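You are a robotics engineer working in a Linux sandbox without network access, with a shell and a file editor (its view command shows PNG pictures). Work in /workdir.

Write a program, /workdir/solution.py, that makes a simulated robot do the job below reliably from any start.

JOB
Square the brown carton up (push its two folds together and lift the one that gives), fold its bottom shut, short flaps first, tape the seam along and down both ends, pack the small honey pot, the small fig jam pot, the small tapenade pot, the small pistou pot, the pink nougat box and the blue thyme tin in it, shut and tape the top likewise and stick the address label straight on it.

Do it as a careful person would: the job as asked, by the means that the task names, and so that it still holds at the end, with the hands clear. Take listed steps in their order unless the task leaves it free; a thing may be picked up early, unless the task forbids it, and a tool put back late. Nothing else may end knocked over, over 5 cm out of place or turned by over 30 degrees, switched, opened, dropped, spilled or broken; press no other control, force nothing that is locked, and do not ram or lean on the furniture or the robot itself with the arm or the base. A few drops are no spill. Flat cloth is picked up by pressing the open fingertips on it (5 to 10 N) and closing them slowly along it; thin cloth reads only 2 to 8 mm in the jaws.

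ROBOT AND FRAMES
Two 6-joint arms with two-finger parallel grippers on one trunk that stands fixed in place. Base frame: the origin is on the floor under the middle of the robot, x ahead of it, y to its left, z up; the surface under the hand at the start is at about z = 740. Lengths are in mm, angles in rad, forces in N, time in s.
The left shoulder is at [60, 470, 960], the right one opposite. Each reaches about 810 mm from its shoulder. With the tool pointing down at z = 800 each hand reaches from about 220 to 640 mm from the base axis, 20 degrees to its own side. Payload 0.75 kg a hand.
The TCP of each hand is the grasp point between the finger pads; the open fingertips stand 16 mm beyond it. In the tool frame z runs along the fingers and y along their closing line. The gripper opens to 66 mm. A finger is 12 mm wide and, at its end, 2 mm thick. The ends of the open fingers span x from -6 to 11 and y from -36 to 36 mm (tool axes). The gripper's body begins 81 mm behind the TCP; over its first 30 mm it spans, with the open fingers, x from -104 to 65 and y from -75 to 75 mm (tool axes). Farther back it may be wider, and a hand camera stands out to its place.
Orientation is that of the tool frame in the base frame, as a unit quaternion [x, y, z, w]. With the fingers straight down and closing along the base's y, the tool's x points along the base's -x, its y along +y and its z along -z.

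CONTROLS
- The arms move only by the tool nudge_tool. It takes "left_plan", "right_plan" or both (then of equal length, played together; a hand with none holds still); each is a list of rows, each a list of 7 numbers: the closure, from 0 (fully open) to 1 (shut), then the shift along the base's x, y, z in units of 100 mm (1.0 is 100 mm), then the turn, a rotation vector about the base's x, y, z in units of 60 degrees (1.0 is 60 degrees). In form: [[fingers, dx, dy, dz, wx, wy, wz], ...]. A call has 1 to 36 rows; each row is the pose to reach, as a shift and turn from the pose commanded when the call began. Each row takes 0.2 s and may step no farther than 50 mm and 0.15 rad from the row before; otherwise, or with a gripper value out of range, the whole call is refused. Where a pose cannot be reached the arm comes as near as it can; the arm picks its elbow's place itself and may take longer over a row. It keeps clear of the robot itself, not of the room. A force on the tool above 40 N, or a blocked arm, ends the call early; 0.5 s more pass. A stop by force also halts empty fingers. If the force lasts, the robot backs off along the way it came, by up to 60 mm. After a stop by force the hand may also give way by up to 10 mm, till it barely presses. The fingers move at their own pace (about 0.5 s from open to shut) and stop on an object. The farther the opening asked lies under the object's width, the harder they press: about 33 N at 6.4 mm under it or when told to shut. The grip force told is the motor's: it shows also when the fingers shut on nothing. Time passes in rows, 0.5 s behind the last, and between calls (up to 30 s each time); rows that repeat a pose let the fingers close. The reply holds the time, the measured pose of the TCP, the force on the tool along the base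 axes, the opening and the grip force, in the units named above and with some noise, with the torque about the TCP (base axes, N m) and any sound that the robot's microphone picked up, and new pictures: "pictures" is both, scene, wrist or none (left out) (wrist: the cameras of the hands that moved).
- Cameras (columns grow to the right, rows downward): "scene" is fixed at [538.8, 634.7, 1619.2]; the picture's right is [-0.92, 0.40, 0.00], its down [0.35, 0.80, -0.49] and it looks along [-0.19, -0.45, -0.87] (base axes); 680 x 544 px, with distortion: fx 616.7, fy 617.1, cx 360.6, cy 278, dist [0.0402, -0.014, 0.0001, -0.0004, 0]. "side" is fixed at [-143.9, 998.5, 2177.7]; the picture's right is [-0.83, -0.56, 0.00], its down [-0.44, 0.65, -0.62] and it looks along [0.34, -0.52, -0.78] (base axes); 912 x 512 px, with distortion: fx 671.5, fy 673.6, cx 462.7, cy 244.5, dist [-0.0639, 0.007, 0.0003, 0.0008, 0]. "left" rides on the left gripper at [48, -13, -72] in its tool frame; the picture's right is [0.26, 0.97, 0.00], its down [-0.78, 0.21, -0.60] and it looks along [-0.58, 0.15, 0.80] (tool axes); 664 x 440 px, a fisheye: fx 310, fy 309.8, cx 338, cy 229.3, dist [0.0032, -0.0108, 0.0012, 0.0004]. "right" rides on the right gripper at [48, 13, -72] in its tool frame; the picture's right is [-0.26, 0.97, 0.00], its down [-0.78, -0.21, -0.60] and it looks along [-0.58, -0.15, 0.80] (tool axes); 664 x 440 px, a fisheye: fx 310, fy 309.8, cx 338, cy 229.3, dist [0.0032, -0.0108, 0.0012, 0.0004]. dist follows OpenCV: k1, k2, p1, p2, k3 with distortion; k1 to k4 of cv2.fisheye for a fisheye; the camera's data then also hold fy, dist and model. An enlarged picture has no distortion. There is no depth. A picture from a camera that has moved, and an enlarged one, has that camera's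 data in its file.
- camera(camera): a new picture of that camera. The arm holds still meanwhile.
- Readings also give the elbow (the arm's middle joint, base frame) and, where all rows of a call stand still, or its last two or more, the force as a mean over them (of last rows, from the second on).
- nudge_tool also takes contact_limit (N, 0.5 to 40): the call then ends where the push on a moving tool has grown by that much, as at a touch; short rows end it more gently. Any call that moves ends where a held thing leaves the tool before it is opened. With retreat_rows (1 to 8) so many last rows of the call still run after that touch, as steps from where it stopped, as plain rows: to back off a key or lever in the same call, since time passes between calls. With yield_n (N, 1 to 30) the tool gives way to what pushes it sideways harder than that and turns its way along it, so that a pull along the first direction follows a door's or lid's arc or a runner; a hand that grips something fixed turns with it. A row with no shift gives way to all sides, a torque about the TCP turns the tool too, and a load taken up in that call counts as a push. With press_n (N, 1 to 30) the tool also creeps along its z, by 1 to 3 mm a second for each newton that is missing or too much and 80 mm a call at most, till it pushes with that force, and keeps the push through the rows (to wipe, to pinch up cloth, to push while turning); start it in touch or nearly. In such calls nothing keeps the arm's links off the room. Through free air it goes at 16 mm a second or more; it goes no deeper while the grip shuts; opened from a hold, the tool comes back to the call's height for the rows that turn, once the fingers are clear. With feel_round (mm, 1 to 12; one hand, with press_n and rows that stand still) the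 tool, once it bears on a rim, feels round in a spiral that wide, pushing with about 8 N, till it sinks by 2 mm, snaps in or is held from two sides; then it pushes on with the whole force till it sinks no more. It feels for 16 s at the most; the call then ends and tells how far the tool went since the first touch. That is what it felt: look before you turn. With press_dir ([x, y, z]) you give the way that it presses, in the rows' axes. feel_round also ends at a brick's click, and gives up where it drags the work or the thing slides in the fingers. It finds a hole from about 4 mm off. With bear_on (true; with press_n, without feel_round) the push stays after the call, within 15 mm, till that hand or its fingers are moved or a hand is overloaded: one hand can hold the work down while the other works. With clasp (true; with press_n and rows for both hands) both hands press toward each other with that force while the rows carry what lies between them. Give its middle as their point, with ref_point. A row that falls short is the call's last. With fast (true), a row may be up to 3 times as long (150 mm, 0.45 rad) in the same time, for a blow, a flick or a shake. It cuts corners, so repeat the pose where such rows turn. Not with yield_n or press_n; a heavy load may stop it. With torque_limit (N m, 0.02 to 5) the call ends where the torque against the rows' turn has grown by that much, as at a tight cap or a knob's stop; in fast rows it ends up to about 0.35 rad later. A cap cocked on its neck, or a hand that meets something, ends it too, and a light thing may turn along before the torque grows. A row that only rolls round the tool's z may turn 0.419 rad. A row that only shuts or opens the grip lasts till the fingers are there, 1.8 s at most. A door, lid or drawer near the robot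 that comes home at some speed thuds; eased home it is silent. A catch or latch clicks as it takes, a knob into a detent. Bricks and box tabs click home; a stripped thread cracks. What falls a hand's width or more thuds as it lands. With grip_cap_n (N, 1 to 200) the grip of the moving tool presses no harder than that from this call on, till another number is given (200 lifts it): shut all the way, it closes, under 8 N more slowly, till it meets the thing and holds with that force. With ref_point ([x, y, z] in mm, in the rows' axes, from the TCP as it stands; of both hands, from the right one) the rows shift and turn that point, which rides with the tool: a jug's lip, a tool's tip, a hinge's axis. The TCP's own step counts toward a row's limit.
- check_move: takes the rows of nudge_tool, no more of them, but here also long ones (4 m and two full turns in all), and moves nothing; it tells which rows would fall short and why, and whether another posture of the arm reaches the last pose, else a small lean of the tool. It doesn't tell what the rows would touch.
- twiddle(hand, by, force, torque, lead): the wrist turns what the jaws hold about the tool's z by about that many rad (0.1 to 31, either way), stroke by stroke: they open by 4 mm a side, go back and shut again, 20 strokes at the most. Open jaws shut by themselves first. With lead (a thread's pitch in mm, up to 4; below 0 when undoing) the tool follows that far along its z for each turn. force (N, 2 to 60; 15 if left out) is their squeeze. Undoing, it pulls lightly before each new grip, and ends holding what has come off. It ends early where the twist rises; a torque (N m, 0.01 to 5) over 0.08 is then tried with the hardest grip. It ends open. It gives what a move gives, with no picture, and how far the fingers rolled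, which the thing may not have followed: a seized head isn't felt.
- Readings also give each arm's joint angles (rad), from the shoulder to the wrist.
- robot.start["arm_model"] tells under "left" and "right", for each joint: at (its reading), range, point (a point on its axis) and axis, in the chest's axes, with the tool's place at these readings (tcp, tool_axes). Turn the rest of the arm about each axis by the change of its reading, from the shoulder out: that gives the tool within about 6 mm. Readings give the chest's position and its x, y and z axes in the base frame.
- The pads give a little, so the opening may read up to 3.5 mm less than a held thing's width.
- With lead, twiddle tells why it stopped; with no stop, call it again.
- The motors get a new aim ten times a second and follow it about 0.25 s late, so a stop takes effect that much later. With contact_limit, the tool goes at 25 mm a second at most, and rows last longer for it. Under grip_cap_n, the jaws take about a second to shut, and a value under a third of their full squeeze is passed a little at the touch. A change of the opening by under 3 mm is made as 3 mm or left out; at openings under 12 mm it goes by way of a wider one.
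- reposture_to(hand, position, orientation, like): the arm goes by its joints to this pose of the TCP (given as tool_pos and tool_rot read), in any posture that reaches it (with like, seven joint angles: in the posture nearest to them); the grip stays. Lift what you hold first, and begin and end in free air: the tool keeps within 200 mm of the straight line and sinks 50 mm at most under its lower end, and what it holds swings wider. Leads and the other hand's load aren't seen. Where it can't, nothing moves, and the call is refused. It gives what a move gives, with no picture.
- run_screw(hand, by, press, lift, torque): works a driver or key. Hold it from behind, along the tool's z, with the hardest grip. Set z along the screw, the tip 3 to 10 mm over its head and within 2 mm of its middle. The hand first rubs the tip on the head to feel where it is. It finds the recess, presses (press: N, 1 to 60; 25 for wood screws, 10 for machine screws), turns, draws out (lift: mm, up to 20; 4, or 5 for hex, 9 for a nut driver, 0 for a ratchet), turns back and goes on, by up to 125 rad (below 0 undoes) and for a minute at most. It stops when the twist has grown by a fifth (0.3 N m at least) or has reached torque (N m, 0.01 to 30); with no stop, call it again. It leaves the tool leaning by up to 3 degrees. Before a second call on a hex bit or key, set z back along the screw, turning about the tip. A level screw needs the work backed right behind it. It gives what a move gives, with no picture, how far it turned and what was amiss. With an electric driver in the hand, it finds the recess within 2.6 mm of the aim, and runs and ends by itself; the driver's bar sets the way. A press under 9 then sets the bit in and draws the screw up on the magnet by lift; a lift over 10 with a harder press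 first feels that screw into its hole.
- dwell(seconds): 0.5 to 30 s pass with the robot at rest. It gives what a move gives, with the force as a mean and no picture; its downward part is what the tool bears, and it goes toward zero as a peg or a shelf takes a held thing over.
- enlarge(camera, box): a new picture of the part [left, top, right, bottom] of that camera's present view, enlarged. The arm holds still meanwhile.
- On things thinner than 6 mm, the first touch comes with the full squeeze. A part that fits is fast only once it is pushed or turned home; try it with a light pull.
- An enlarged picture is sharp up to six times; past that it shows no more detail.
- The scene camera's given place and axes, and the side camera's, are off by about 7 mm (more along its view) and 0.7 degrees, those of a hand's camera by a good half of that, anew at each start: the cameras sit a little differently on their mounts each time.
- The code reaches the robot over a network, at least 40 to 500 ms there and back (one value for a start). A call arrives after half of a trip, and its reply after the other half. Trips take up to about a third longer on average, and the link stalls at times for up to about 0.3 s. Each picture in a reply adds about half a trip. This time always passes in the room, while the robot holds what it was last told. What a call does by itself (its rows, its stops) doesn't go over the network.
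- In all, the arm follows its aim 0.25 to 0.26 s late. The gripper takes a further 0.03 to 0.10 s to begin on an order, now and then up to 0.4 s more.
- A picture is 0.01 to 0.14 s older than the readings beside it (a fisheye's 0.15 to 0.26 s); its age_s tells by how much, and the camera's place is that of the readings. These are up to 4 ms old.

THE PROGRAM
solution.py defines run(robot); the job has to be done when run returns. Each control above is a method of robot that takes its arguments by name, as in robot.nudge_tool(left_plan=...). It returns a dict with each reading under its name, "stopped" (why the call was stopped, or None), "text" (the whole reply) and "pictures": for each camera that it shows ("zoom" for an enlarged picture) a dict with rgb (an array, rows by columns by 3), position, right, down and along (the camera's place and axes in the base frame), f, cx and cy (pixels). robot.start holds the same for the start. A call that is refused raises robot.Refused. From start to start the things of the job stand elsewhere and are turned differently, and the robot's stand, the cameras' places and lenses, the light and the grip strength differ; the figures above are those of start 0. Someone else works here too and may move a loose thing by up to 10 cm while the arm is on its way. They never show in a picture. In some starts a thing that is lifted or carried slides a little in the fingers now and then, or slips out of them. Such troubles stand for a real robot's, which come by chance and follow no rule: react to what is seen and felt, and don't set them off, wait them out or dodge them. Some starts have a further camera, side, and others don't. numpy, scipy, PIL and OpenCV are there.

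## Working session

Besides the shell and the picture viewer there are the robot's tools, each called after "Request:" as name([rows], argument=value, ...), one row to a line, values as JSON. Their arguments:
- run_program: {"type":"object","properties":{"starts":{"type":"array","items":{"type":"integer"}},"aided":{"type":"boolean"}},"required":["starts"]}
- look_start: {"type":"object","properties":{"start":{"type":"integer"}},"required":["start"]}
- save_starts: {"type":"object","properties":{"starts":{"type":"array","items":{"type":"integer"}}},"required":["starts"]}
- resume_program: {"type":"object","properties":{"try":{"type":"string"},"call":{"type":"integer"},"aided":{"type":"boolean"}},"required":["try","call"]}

Start 0 reads:
clock: 0.0
left_tool_pos: [291.5, 348.0, 1035.2]
left_tool_rot: [0.001, 1.0, 0.004, -0.007]
left_ft_force: [0.2, -0.3, 0.4]
left_ft_torque: [0.01, -0.03, 0.0]
left_finger_gap: 66.0
left_grasp_force: 0.0
left_joint angles: [0.485, -0.305, 0.0, 1.974, 0.0, 1.492, 0.483]
left_elbow: [29.9, 485.9, 1264.0]
right_tool_pos: [284.6, 30.6, 960.3]
right_tool_rot: [-0.004, 1.0, -0.011, -0.005]
right_ft_force: [-0.7, -1.1, -0.4]
right_ft_torque: [0.0, -0.02, 0.03]
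right_finger_gap: 66.0
right_grasp_force: 0.1
right_joint angles: [1.148, 0.791, 0.0, 0.674, 0.0, 1.7, 1.14]
right_elbow: [163.9, -237.0, 1129.0]
chest position: [0.1, -0.1, 960.1]
chest axes: [[1.0, -0.0004, 0.0], [0.0004, 1.0, 0.0], [0.0, 0.0, 1.0]]
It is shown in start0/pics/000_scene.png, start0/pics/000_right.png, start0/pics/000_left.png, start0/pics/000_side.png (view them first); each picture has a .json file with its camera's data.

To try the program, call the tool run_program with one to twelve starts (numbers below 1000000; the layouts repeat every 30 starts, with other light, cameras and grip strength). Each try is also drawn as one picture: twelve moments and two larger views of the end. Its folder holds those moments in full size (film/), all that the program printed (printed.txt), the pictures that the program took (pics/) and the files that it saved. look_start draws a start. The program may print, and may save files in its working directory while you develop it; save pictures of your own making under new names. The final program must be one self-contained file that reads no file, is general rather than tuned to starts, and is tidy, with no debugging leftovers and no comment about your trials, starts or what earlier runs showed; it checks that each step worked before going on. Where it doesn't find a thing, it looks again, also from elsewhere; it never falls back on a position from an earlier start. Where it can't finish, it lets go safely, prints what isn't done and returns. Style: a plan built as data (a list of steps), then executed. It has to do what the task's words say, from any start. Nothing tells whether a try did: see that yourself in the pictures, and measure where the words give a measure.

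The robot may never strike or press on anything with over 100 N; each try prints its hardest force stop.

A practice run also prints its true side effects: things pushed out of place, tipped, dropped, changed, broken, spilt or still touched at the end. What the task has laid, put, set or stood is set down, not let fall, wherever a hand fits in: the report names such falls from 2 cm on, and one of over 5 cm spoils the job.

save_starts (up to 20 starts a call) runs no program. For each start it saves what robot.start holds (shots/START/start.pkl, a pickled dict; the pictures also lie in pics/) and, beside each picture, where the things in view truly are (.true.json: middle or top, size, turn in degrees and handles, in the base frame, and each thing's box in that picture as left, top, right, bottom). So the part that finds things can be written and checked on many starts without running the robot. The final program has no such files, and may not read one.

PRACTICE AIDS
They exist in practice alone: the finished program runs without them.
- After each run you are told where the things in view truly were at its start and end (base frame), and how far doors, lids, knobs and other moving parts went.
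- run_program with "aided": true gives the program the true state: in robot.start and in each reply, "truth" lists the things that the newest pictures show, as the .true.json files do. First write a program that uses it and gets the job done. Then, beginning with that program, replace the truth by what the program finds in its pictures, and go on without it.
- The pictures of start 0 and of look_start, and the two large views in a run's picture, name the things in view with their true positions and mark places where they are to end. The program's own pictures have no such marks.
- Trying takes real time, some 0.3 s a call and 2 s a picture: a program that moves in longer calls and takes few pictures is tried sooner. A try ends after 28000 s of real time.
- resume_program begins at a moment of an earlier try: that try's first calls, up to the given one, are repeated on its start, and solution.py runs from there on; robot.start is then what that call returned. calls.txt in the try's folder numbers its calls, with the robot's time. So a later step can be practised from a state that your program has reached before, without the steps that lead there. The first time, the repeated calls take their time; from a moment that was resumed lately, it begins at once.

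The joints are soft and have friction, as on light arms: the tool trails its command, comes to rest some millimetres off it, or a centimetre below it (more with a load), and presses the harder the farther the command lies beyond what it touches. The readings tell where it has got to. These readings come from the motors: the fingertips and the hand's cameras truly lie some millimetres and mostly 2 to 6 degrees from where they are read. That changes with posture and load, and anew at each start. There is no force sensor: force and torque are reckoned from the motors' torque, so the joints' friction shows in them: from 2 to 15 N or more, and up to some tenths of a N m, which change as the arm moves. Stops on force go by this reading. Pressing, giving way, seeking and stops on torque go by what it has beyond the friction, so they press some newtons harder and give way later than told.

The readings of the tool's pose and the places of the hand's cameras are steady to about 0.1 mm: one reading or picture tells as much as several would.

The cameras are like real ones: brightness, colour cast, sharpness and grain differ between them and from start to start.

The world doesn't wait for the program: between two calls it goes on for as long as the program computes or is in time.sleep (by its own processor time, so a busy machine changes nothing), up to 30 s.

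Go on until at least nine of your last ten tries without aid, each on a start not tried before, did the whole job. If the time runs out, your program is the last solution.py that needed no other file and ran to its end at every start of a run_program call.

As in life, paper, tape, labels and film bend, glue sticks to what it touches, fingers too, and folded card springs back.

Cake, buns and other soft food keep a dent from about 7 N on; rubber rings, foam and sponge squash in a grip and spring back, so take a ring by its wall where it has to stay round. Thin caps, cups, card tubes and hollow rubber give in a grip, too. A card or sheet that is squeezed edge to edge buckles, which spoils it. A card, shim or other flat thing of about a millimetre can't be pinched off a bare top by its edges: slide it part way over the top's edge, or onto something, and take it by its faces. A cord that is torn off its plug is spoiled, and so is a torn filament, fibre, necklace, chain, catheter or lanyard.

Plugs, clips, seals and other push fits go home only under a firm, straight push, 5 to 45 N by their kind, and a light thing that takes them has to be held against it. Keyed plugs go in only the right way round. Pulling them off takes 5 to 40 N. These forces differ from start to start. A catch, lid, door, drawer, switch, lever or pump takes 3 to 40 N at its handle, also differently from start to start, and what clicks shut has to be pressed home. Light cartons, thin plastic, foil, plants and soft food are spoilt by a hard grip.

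```bash
cd /workdir; ls -laR . | head -60; nproc; free -g; python3 -V
```

```text
.:
total 16
drwxr-xr-x  4 agent agent 4096 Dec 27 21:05 .
drwxr-xr-x 22 root  root  4096 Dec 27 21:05 ..
drwxr-xr-x  2 agent agent 4096 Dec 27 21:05 pics
drwxr-xr-x  3 agent agent 4096 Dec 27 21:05 start0

./pics:
total 8
drwxr-xr-x 2 agent agent 4096 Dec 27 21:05 .
drwxr-xr-x 4 agent agent 4096 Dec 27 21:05 ..

./start0:
total 12
drwxr-xr-x 3 agent agent 4096 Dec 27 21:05 .
drwxr-xr-x 4 agent agent 4096 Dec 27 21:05 ..
drwxr-xr-x 2 agent agent 4096 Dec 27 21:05 pics

./start0/pics:
total 2072
drwxr-xr-x 2 agent agent   4096 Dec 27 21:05 .
drwxr-xr-x 3 agent agent   4096 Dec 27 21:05 ..
-rw-r--r-- 1 agent agent    271 Jan  1  1970 000_left.json
-rw-r--r-- 1 agent agent 394770 Jan  1  1970 000_left.png
-rw-r--r-- 1 agent agent    271 Jan  1  1970 000_right.json
-rw-r--r-- 1 agent agent 413307 Jan  1  1970 000_right.png
-rw-r--r-- 1 agent agent    273 Jan  1  1970 000_scene.json
-rw-r--r-- 1 agent agent 511354 Jan  1  1970 000_scene.png
-rw-r--r-- 1 agent agent    274 Jan  1  1970 000_side.json
-rw-r--r-- 1 agent agent 772019 Jan  1  1970 000_side.png
2
               total        used        free      shared  buff/cache   available
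Mem:               3           0           3           0           0           3
Swap:              0           0           0
Python 3.13.15
```

View /workdir/start0/pics/000_scene.png

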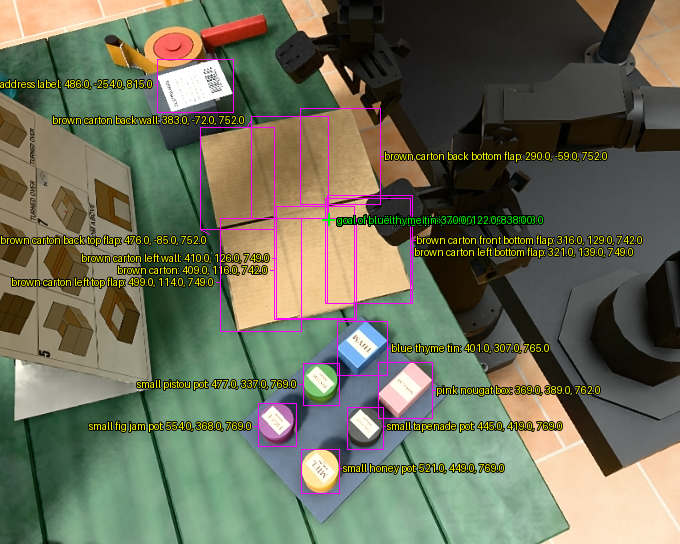

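View /workdir/start0/pics/000_side.png

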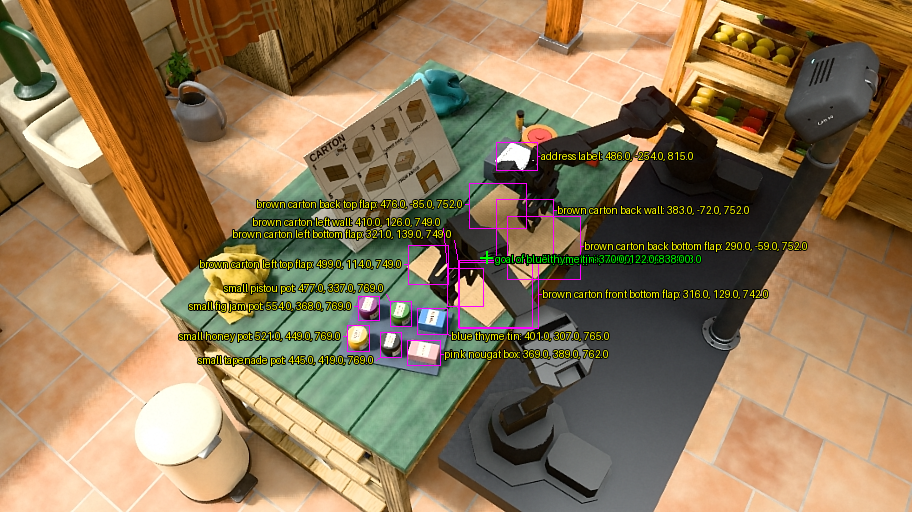

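View /workdir/start0/pics/000_left.png

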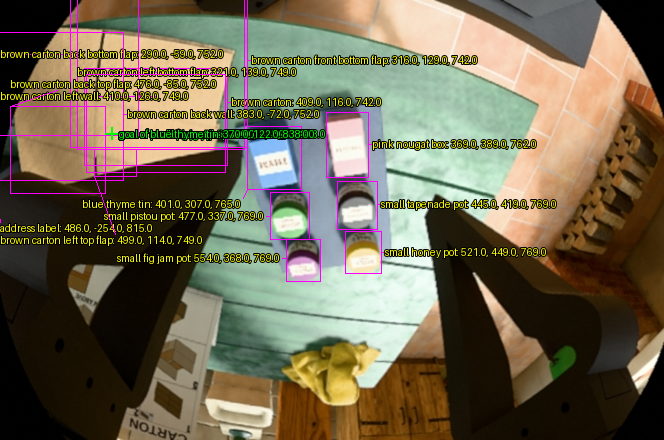

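View /workdir/start0/pics/000_right.png

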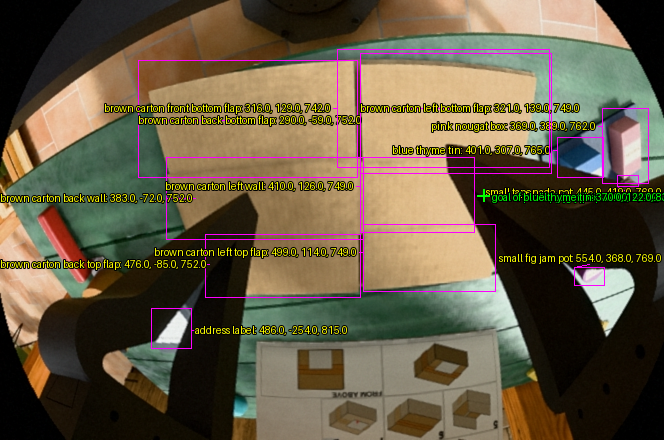

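Request:
save_starts(starts=[0,1,2,3,4,5,6,7,8,9,10,11,12,13,14,15,16,17,18,19])

```text
shots/0: start.pkl, pics/000_scene.true.json, pics/000_right.true.json, pics/000_left.true.json, pics/000_side.true.json
shots/1: start.pkl, pics/000_scene.true.json, pics/000_right.true.json, pics/000_left.true.json, pics/000_side.true.json
shots/2: start.pkl, pics/000_scene.true.json, pics/000_right.true.json, pics/000_left.true.json, pics/000_side.true.json
shots/3: start.pkl, pics/000_scene.true.json, pics/000_right.true.json, pics/000_left.true.json, pics/000_side.true.json
shots/4: start.pkl, pics/000_scene.true.json, pics/000_right.true.json, pics/000_left.true.json, pics/000_side.true.json
shots/5: start.pkl, pics/000_scene.true.json, pics/000_right.true.json, pics/000_left.true.json, pics/000_side.true.json
shots/6: start.pkl, pics/000_scene.true.json, pics/000_right.true.json, pics/000_left.true.json, pics/000_side.true.json
shots/7: start.pkl, pics/000_scene.true.json, pics/000_right.true.json, pics/000_left.true.json, pics/000_side.true.json
shots/8: start.pkl, pics/000_scene.true.json, pics/000_right.true.json, pics/000_left.true.json, pics/000_side.true.json
shots/9: start.pkl, pics/000_scene.true.json, pics/000_right.true.json, pics/000_left.true.json, pics/000_side.true.json
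shots/10: start.pkl, pics/000_scene.true.json, pics/000_right.true.json, pics/000_left.true.json, pics/000_side.true.json
shots/11: start.pkl, pics/000_scene.true.json, pics/000_right.true.json, pics/000_left.true.json, pics/000_side.true.json
shots/12: start.pkl, pics/000_scene.true.json, pics/000_right.true.json, pics/000_left.true.json, pics/000_side.true.json
shots/13: start.pkl, pics/000_scene.true.json, pics/000_right.true.json, pics/000_left.true.json, pics/000_side.true.json
shots/14: start.pkl, pics/000_scene.true.json, pics/000_right.true.json, pics/000_left.true.json, pics/000_side.true.json
shots/15: start.pkl, pics/000_scene.true.json, pics/000_right.true.json, pics/000_left.true.json, pics/000_side.true.json
shots/16: start.pkl, pics/000_scene.true.json, pics/000_right.true.json, pics/000_left.true.json, pics/000_side.true.json
shots/17: start.pkl, pics/000_scene.true.json, pics/000_right.true.json, pics/000_left.true.json, pics/000_side.true.json
shots/18: start.pkl, pics/000_scene.true.json, pics/000_right.true.json, pics/000_left.true.json, pics/000_side.true.json
shots/19: start.pkl, pics/000_scene.true.json, pics/000_right.true.json, pics/000_left.true.json, pics/000_side.true.json
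```

```bash
cd /workdir; cat start0/pics/*.json; ls shots | head -30; ls -R shots/0; pip list 2>/dev/null
```

```text
{"position": [243.9, 334.2, 1107.8], "right": [-0.2536, 0.9673, 0.0108], "down": [0.7853, 0.1993, 0.5861], "along": [0.5648, 0.1571, -0.8102], "f": 310.0, "cx": 338.0, "cy": 229.3, "fy": 309.8, "dist": [0.0032, -0.0108, 0.0012, 0.0004], "model": "fisheye", "age_s": 0.23}{"position": [236.1, 44.2, 1034.1], "right": [0.248, 0.9684, -0.0248], "down": [0.7836, -0.1855, 0.593], "along": [0.5697, -0.1665, -0.8049], "f": 310.0, "cx": 338.0, "cy": 229.3, "fy": 309.8, "dist": [0.0032, -0.0108, 0.0012, 0.0004], "model": "fisheye", "age_s": 0.236}{"position": [538.8, 634.7, 1619.2], "right": [-0.9181, 0.3963, 0.0], "down": [0.3461, 0.8018, -0.4871], "along": [-0.193, -0.4473, -0.8733], "f": 616.7, "cx": 360.6, "cy": 278.0, "fy": 617.1, "dist": [0.0402, -0.014, 0.0001, -0.0004, 0], "model": "radial", "age_s": 0.069}{"position": [-143.9, 998.5, 2177.7], "right": [-0.8314, -0.5557, 0.0], "down": [-0.436, 0.6524, -0.6199], "along": [0.3445, -0.5154, -0.7847], "f": 671.5, "cx": 462.7, "cy": 244.5, "fy": 673.6, "dist": [-0.0639, 0.007, 0.0003, 0.0008, 0], "model": "radial", "age_s": 0.087}0
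1
10
11
12
13
14
15
16
17
18
19
2
3
4
5
6
7
8
9
shots/0:
pics
start.pkl

shots/0/pics:
000_left.json
000_left.png
000_left.true.json
000_right.json
000_right.png
000_right.true.json
000_scene.json
000_scene.png
000_scene.true.json
000_side.json
000_side.png
000_side.true.json
```

Request:
save_starts(starts=[20,21,22,23,24,25,26,27,28,29])

```text
shots/20: start.pkl, pics/000_scene.true.json, pics/000_right.true.json, pics/000_left.true.json, pics/000_side.true.json
shots/21: start.pkl, pics/000_scene.true.json, pics/000_right.true.json, pics/000_left.true.json, pics/000_side.true.json
shots/22: start.pkl, pics/000_scene.true.json, pics/000_right.true.json, pics/000_left.true.json, pics/000_side.true.json
shots/23: start.pkl, pics/000_scene.true.json, pics/000_right.true.json, pics/000_left.true.json, pics/000_side.true.json
shots/24: start.pkl, pics/000_scene.true.json, pics/000_right.true.json, pics/000_left.true.json, pics/000_side.true.json
shots/25: start.pkl, pics/000_scene.true.json, pics/000_right.true.json, pics/000_left.true.json, pics/000_side.true.json
shots/26: start.pkl, pics/000_scene.true.json, pics/000_right.true.json, pics/000_left.true.json, pics/000_side.true.json
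shots/27: start.pkl, pics/000_scene.true.json, pics/000_right.true.json, pics/000_left.true.json, pics/000_side.true.json
shots/28: start.pkl, pics/000_scene.true.json, pics/000_right.true.json, pics/000_left.true.json, pics/000_side.true.json
shots/29: start.pkl, pics/000_scene.true.json, pics/000_right.true.json, pics/000_left.true.json, pics/000_side.true.json
```

```bash
cd /workdir; mkdir -p v; cat > mont.py <<'E'
import sys,cv2,numpy as np
def mont(ims,cols,scale=1.0,labels=None):
    ims=[cv2.imread(i) if isinstance(i,str) else i for i in ims]
    h=max(i.shape[0] for i in ims); w=max(i.shape[1] for i in ims)
    rows=(len(ims)+cols-1)//cols
    out=np.zeros((rows*h,cols*w,3),np.uint8)
    for k,i in enumerate(ims):
        i=i.copy()
        if labels: cv2.putText(i,str(labels[k]),(5,22),0,0.7,(0,255,255),2)
        out[k//cols*h:k//cols*h+i.shape[0],k%cols*w:k%cols*w+i.shape[1]]=i
    if scale!=1: out=cv2.resize(out,None,fx=scale,fy=scale,interpolation=cv2.INTER_AREA if scale<1 else cv2.INTER_CUBIC)
    return out
if __name__=='__main__':
    import os
    out,cols,scale=sys.argv[1],int(sys.argv[2]),float(sys.argv[3])
    f=sys.argv[4:]
    cv2.imwrite(out,mont(f,cols,scale,[os.path.basename(x)[:-4] for x in f]))
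E
python3 -c "
from mont import *
cv2.imwrite('v/a.png',mont([f'shots/{i}/pics/000_scene.png' for i in range(12)],4,0.7,list(range(12))))
import json,pickle
for i in range(30):
    d=json.load(open(f'shots/{i}/pics/000_scene.true.json'))
    T={t['name']:t for t in d['things']}
    s=pickle.load(open(f'shots/{i}/start.pkl','rb'))
    print(i,list(s['pictures']),T['brown carton']['centre'],T['brown carton']['size'],T['brown carton']['yaw'],T['brown carton inside']['top'],T['brown carton inside']['size'],T.get('address label',{}).get('centre'),T.get('address label',{}).get('yaw'),s['pictures']['scene']['position'])
"
cat > solution.py <<'E'
def run(robot):
    robot.enlarge(camera='side', box=[290,70,470,260])
    robot.enlarge(camera='scene', box=[90,0,290,160])
    robot.enlarge(camera='side', box=[470,95,620,195])
    robot.enlarge(camera='scene', box=[0,90,260,430])
    robot.enlarge(camera='scene', box=[180,90,440,340])
    robot.enlarge(camera='scene', box=[230,310,450,530])
    robot.enlarge(camera='side', box=[300,80,400,180])
    robot.enlarge(camera='side', box=[370,80,470,180])
    robot.enlarge(camera='side', box=[320,150,420,250])
    robot.enlarge(camera='side', box=[370,120,470,220])
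E
```

```text
0 ['scene', 'right', 'left', 'side'] [409.0, 116.0, 742.0] [210.0, 91.0, 4.0] -98.0 [370.0, 122.0, 838.0] [198.0, 178.0] [486.0, -254.0, 815.0] -89.0 [ 538.8  634.7 1619.2]
1 ['scene', 'right', 'left', 'side'] [405.0, 110.0, 742.0] [210.0, 91.0, 4.0] -94.0 [365.0, 113.0, 838.0] [198.0, 178.0] [487.0, -258.0, 815.0] -93.0 [ 373.7 -527.3 1534.9]
2 ['scene', 'right', 'left', 'side'] [457.0, 126.0, 742.0] [210.0, 91.0, 4.0] -86.0 [417.0, 123.0, 838.0] [198.0, 178.0] [564.0, -255.0, 815.0] -95.0 [ 548.2  887.9 1380.6]
3 ['scene', 'right', 'left', 'side'] [440.0, 125.0, 742.0] [210.0, 91.0, 4.0] -90.0 [400.0, 125.0, 838.0] [198.0, 178.0] [492.0, -265.0, 815.0] -90.0 [ 854.8  463.4 1589.9]
4 ['scene', 'right', 'left', 'side'] [483.0, 119.0, 742.0] [210.0, 91.0, 4.0] -99.0 [444.0, 125.0, 838.0] [198.0, 178.0] [521.0, -252.0, 815.0] -97.0 [ 233.  -395.9 1639.6]
5 ['scene', 'right', 'left', 'side'] [437.0, 124.0, 742.0] [210.0, 91.0, 4.0] -67.0 [401.0, 108.0, 838.0] [198.0, 178.0] [542.0, -265.0, 815.0] -90.0 [ 304.4  735.2 1632.1]
6 ['scene', 'right', 'left', 'side'] [490.0, 125.0, 742.0] [210.0, 91.0, 4.0] -90.0 [450.0, 125.0, 838.0] [198.0, 178.0] [542.0, -265.0, 815.0] -90.0 [ 212.2 -539.8 1508.3]
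7 ['scene', 'right', 'left', 'side'] [390.0, 75.0, 742.0] [210.0, 91.0, 4.0] -90.0 [350.0, 75.0, 838.0] [198.0, 178.0] [442.0, -315.0, 815.0] -90.0 [  25.7  601.3 1550.8]
8 ['scene', 'right', 'left', 'side'] [490.0, 125.0, 742.0] [210.0, 91.0, 4.0] -90.0 [450.0, 125.0, 838.0] [198.0, 178.0] [542.0, -265.0, 815.0] -90.0 [ -64.9 -811.9 2239.6]
9 ['scene', 'right', 'left', 'side'] [367.0, 104.0, 742.0] [210.0, 91.0, 4.0] -80.0 [328.0, 97.0, 838.0] [198.0, 178.0] [470.0, -263.0, 815.0] -91.0 [-549.6 -857.3 1977. ]
10 ['scene', 'right', 'left', 'side'] [381.0, 119.0, 742.0] [210.0, 91.0, 4.0] -99.0 [342.0, 126.0, 838.0] [198.0, 178.0] [440.0, -253.0, 815.0] -88.0 [1053.2 -202.8 1354.1]
11 ['scene', 'right', 'left', 'side'] [445.0, 127.0, 742.0] [210.0, 91.0, 4.0] -85.0 [406.0, 124.0, 838.0] [198.0, 178.0] [552.0, -251.0, 815.0] -88.0 [ 281.   882.1 1437.5]
12 ['scene', 'right', 'left', 'side'] [407.0, 124.0, 742.0] [210.0, 91.0, 4.0] -80.0 [368.0, 117.0, 838.0] [198.0, 178.0] [446.0, -258.0, 815.0] -87.0 [ 800.9  765.9 1391.8]
13 ['scene', 'right', 'left', 'side'] [440.0, 125.0, 742.0] [210.0, 91.0, 4.0] -90.0 [400.0, 125.0, 838.0] [198.0, 178.0] [492.0, -265.0, 815.0] -90.0 [-165.5 1402.7 1753.3]
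14 ['scene', 'right', 'left', 'side'] [440.0, 125.0, 742.0] [210.0, 91.0, 4.0] -90.0 [400.0, 125.0, 838.0] [198.0, 178.0] [492.0, -265.0, 815.0] -90.0 [1085.5 -284.2 1392.7]
15 ['scene', 'right', 'left', 'side'] [433.0, 112.0, 742.0] [210.0, 91.0, 4.0] -98.0 [394.0, 118.0, 838.0] [198.0, 178.0] [492.0, -265.0, 815.0] -90.0 [  36.4  583.3 1621.4]
16 ['scene', 'right', 'left', 'side'] [357.0, 73.0, 742.0] [210.0, 91.0, 4.0] -86.0 [318.0, 70.0, 838.0] [198.0, 178.0] [431.0, -306.0, 815.0] -84.0 [ -17.9  722.3 1910.9]
17 ['scene', 'right', 'left', 'side'] [451.0, 89.0, 742.0] [210.0, 91.0, 4.0] -99.0 [412.0, 95.0, 838.0] [198.0, 178.0] [573.0, -302.0, 815.0] -86.0 [-414.9 -670.2 1628.6]
18 ['scene', 'right', 'left', 'side'] [434.0, 68.0, 742.0] [210.0, 91.0, 4.0] -80.0 [396.0, 61.0, 838.0] [198.0, 178.0] [457.0, -307.0, 815.0] -86.0 [-627.4 -768.5 1962.3]
19 ['scene', 'right', 'left', 'side'] [421.0, 94.0, 742.0] [210.0, 91.0, 4.0] -81.0 [382.0, 88.0, 838.0] [198.0, 178.0] [498.0, -314.0, 815.0] -90.0 [ 257.3 -600.9 1519.7]
20 ['scene', 'right', 'left', 'side'] [397.0, 91.0, 742.0] [210.0, 91.0, 4.0] -82.0 [358.0, 86.0, 838.0] [198.0, 178.0] [519.0, -304.0, 815.0] -85.0 [-186.6 1289.8 1816.8]
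21 ['scene', 'right', 'left', 'side'] [431.0, 132.0, 742.0] [210.0, 91.0, 4.0] -97.0 [392.0, 137.0, 838.0] [198.0, 178.0] [482.0, -257.0, 815.0] -91.0 [ 219.9 -438.6 1660.7]
22 ['scene', 'right', 'left', 'side'] [451.0, 119.0, 742.0] [210.0, 91.0, 4.0] -99.0 [412.0, 125.0, 838.0] [198.0, 178.0] [518.0, -257.0, 815.0] -91.0 [  26.4 -360.2 1629.1]
23 ['scene', 'right', 'left', 'side'] [440.0, 125.0, 742.0] [210.0, 91.0, 4.0] -90.0 [400.0, 125.0, 838.0] [198.0, 178.0] [492.0, -265.0, 815.0] -90.0 [  44.4 1097.  1525.1]
24 ['scene', 'right', 'left', 'side'] [403.0, 68.0, 742.0] [210.0, 91.0, 4.0] -86.0 [364.0, 65.0, 838.0] [198.0, 178.0] [451.0, -292.0, 815.0] -103.0 [ 219.4 -715.6 1351.3]
25 ['scene', 'right', 'left', 'side'] [408.0, 107.0, 742.0] [210.0, 91.0, 4.0] -75.0 [370.0, 97.0, 838.0] [198.0, 178.0] [509.0, -304.0, 815.0] -92.0 [-246.7  856.2 2226.8]
26 ['scene', 'right', 'left', 'side'] [391.0, 127.0, 742.0] [210.0, 91.0, 4.0] -91.0 [351.0, 128.0, 838.0] [198.0, 178.0] [487.0, -255.0, 815.0] -88.0 [ -62.8 1451.3 1774.6]
27 ['scene', 'right', 'left', 'side'] [398.0, 152.0, 742.0] [210.0, 91.0, 4.0] -67.0 [361.0, 136.0, 838.0] [198.0, 178.0] [492.0, -265.0, 815.0] -90.0 [ -64.1 1144.6 1536.3]
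28 ['scene', 'right', 'left', 'side'] [350.0, 33.0, 742.0] [210.0, 91.0, 4.0] -63.0 [314.0, 16.0, 838.0] [198.0, 178.0] [467.0, -308.0, 815.0] -83.0 [-169.9 -567.1 1872.6]
29 ['scene', 'right', 'left', 'side'] [394.0, 66.0, 742.0] [210.0, 91.0, 4.0] -84.0 [354.0, 62.0, 838.0] [198.0, 178.0] [517.0, -300.0, 815.0] -92.0 [ 917.5  389.  1593.6]
```

Request:
run_program(starts=[0], aided=true)

```text
start 0: the program ran to its end; ended at 3 s after 10 calls; force stops 0; side effects: none; picture: runs/003_start0/film.png
truly, at the start (base frame, mm): brown carton middle [409.0, 116.0, 742.0], turned -98.0 degrees; small honey pot middle [521.0, 449.0, 769.0], turned -68.0 degrees; brown carton inside top [370.0, 122.0, 838.0], turned -98.0 degrees; small fig jam pot middle [554.0, 368.0, 769.0], turned -68.0 degrees; small tapenade pot middle [445.0, 419.0, 769.0], turned -68.0 degrees; small pistou pot middle [477.0, 337.0, 769.0], turned -68.0 degrees; pink nougat box middle [369.0, 389.0, 762.0], turned -68.0 degrees; blue thyme tin middle [401.0, 307.0, 765.0], turned -68.0 degrees; address label middle [486.0, -254.0, 815.0], turned -89.0 degrees; brown carton back bottom flap middle [290.0, -59.0, 752.0], turned to 0.0 degrees (shut 90.0, open 0.0); brown carton left bottom flap middle [321.0, 139.0, 749.0], turned to 0.0 degrees (shut 90.0, open 0.0); brown carton front bottom flap middle [316.0, 129.0, 742.0], turned to 0.0 degrees (shut 90.0, open 0.0); brown carton back wall middle [383.0, -72.0, 752.0], turned to 178.0 degrees (shut 90.0, open 0.0); brown carton left wall middle [410.0, 126.0, 749.0], turned to 2.0 degrees (shut 90.0, open 0.0); brown carton back top flap middle [476.0, -85.0, 752.0], turned to 0.0 degrees (shut 90.0, open 0.0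); brown carton left top flap middle [499.0, 114.0, 749.0], turned to 0.0 degrees (shut 90.0, open 0.0)
truly, at the end (base frame, mm): brown carton middle [409.0, 116.0, 742.0], turned -98.0 degrees; small honey pot middle [521.0, 449.0, 769.0], turned -68.0 degrees; brown carton inside top [370.0, 122.0, 838.0], turned -98.0 degrees; small fig jam pot middle [554.0, 368.0, 769.0], turned -68.0 degrees; small tapenade pot middle [445.0, 419.0, 769.0], turned -68.0 degrees; small pistou pot middle [477.0, 337.0, 769.0], turned -68.0 degrees; pink nougat box middle [369.0, 389.0, 762.0], turned -68.0 degrees; blue thyme tin middle [401.0, 307.0, 765.0], turned -68.0 degrees; address label middle [486.0, -254.0, 815.0], turned -89.0 degrees; brown carton back bottom flap middle [290.0, -59.0, 752.0], turned to 0.0 degrees (shut 90.0, open 0.0); brown carton left bottom flap middle [321.0, 139.0, 749.0], turned to 0.0 degrees (shut 90.0, open 0.0); brown carton front bottom flap middle [316.0, 129.0, 742.0], turned to 0.0 degrees (shut 90.0, open 0.0); brown carton back wall middle [383.0, -72.0, 752.0], turned to 178.0 degrees (shut 90.0, open 0.0); brown carton left wall middle [410.0, 126.0, 749.0], turned to 2.0 degrees (shut 90.0, open 0.0); brown carton back top flap middle [476.0, -85.0, 752.0], turned to 0.0 degrees (shut 90.0, open 0.0); brown carton left top flap middle [499.0, 114.0, 749.0], turned to 0.0 degrees (shut 90.0, open 0.0)
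truly, parts that move: brown carton back bottom flap turns from 90 (shut) to 0 (open) degrees: 0 at the start, 0 to 0 on the way, 0 at the end; brown carton left bottom flap turns from 90 (shut) to 0 (open) degrees: 0 at the start, 0 to 0 on the way, 0 at the end; brown carton front bottom flap turns from 90 (shut) to 0 (open) degrees: 0 at the start, 0 to 0 on the way, 0 at the end; brown carton back wall turns from 90 (shut) to 0 (open) degrees: 178 at the start, 178 to 178 on the way, 178 at the end; brown carton left wall turns from 90 (shut) to 0 (open) degrees: 2 at the start, 2 to 2 on the way, 2 at the end; brown carton back top flap turns from 90 (shut) to 0 (open) degrees: 0 at the start, 0 to 0 on the way, 0 at the end; brown carton left top flap turns from 90 (shut) to 0 (open) degrees: 0 at the start, 0 to 0 on the way, 0 at the end
```

View /workdir/v/a.png

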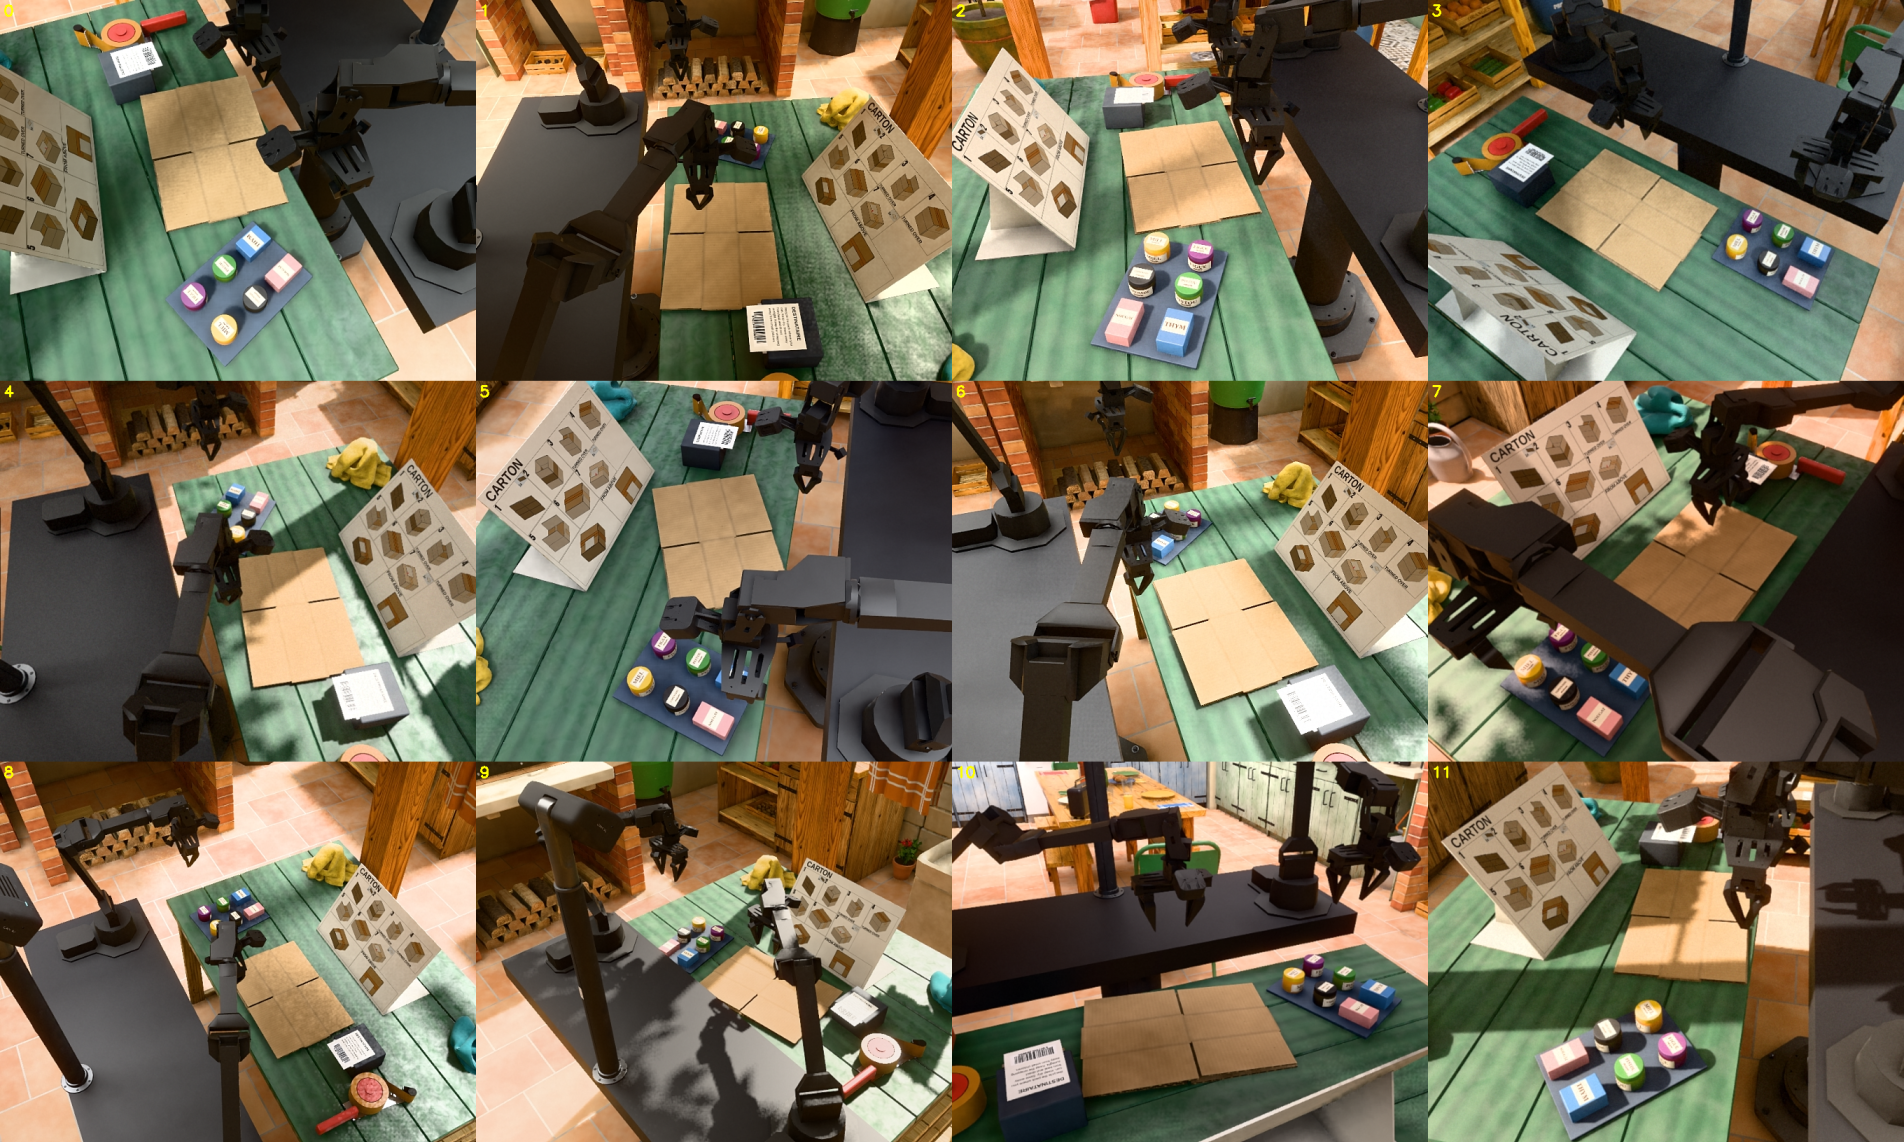

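```bash
cd /workdir; ls -R runs/003_start0; cat runs/003_start0/calls.txt; cat runs/003_start0/pics/001*.json | head -c 1500; python3 -c "
import cv2,glob
for f in sorted(glob.glob('runs/003_start0/pics/*.png')): print(f,cv2.imread(f).shape)"
```

```text
runs/003_start0:
calls.txt
film
film.png
pics
printed.txt
solution.py

runs/003_start0/film:
00_0s.png
01_0s.png
02_0s.png
03_0s.png
04_0s.png
05_0s.png
06_3s.png
07_3s.png
08_3s.png
09_3s.png
10_3s.png
11_3s.png

runs/003_start0/pics:
000_left.json
000_left.png
000_right.json
000_right.png
000_scene.json
000_scene.png
000_side.json
000_side.png
001_zoom.json
001_zoom.png
002_zoom.json
002_zoom.png
003_zoom.json
003_zoom.png
004_zoom.json
004_zoom.png
005_zoom.json
005_zoom.png
006_zoom.json
006_zoom.png
007_zoom.json
007_zoom.png
008_zoom.json
008_zoom.png
009_zoom.json
009_zoom.png
010_zoom.json
010_zoom.png
1 0.1 s enlarge
2 0.4 s enlarge
3 0.7 s enlarge
4 1.0 s enlarge
5 1.2 s enlarge
6 1.5 s enlarge
7 1.8 s enlarge
8 2.1 s enlarge
9 2.4 s enlarge
10 2.6 s enlarge
{"position": [-143.9, 998.5, 2177.7], "right": [-0.8314, -0.5557, 0.0], "down": [-0.436, 0.6524, -0.6199], "along": [0.3445, -0.5154, -0.7847], "f": 1805.3, "cx": 680.5, "cy": 472.0, "age_s": 0.094}runs/003_start0/pics/000_left.png (440, 664, 3)
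runs/003_start0/pics/000_right.png (440, 664, 3)
runs/003_start0/pics/000_scene.png (544, 680, 3)
runs/003_start0/pics/000_side.png (512, 912, 3)
runs/003_start0/pics/001_zoom.png (514, 912, 3)
runs/003_start0/pics/002_zoom.png (545, 680, 3)
runs/003_start0/pics/003_zoom.png (514, 912, 3)
runs/003_start0/pics/004_zoom.png (545, 680, 3)
runs/003_start0/pics/005_zoom.png (545, 680, 3)
runs/003_start0/pics/006_zoom.png (545, 680, 3)
runs/003_start0/pics/007_zoom.png (514, 912, 3)
runs/003_start0/pics/008_zoom.png (514, 912, 3)
runs/003_start0/pics/009_zoom.png (514, 912, 3)
runs/003_start0/pics/010_zoom.png (514, 912, 3)
```

```bash
cd /workdir; P=runs/003_start0/pics; python3 mont.py v/a.png 2 1 $P/001_zoom.png $P/003_zoom.png $P/007_zoom.png $P/008_zoom.png $P/009_zoom.png $P/010_zoom.png;  python3 mont.py v/b.png 2 1.2 $P/002_zoom.png $P/004_zoom.png $P/005_zoom.png $P/006_zoom.png
```

```text
(no output)
```

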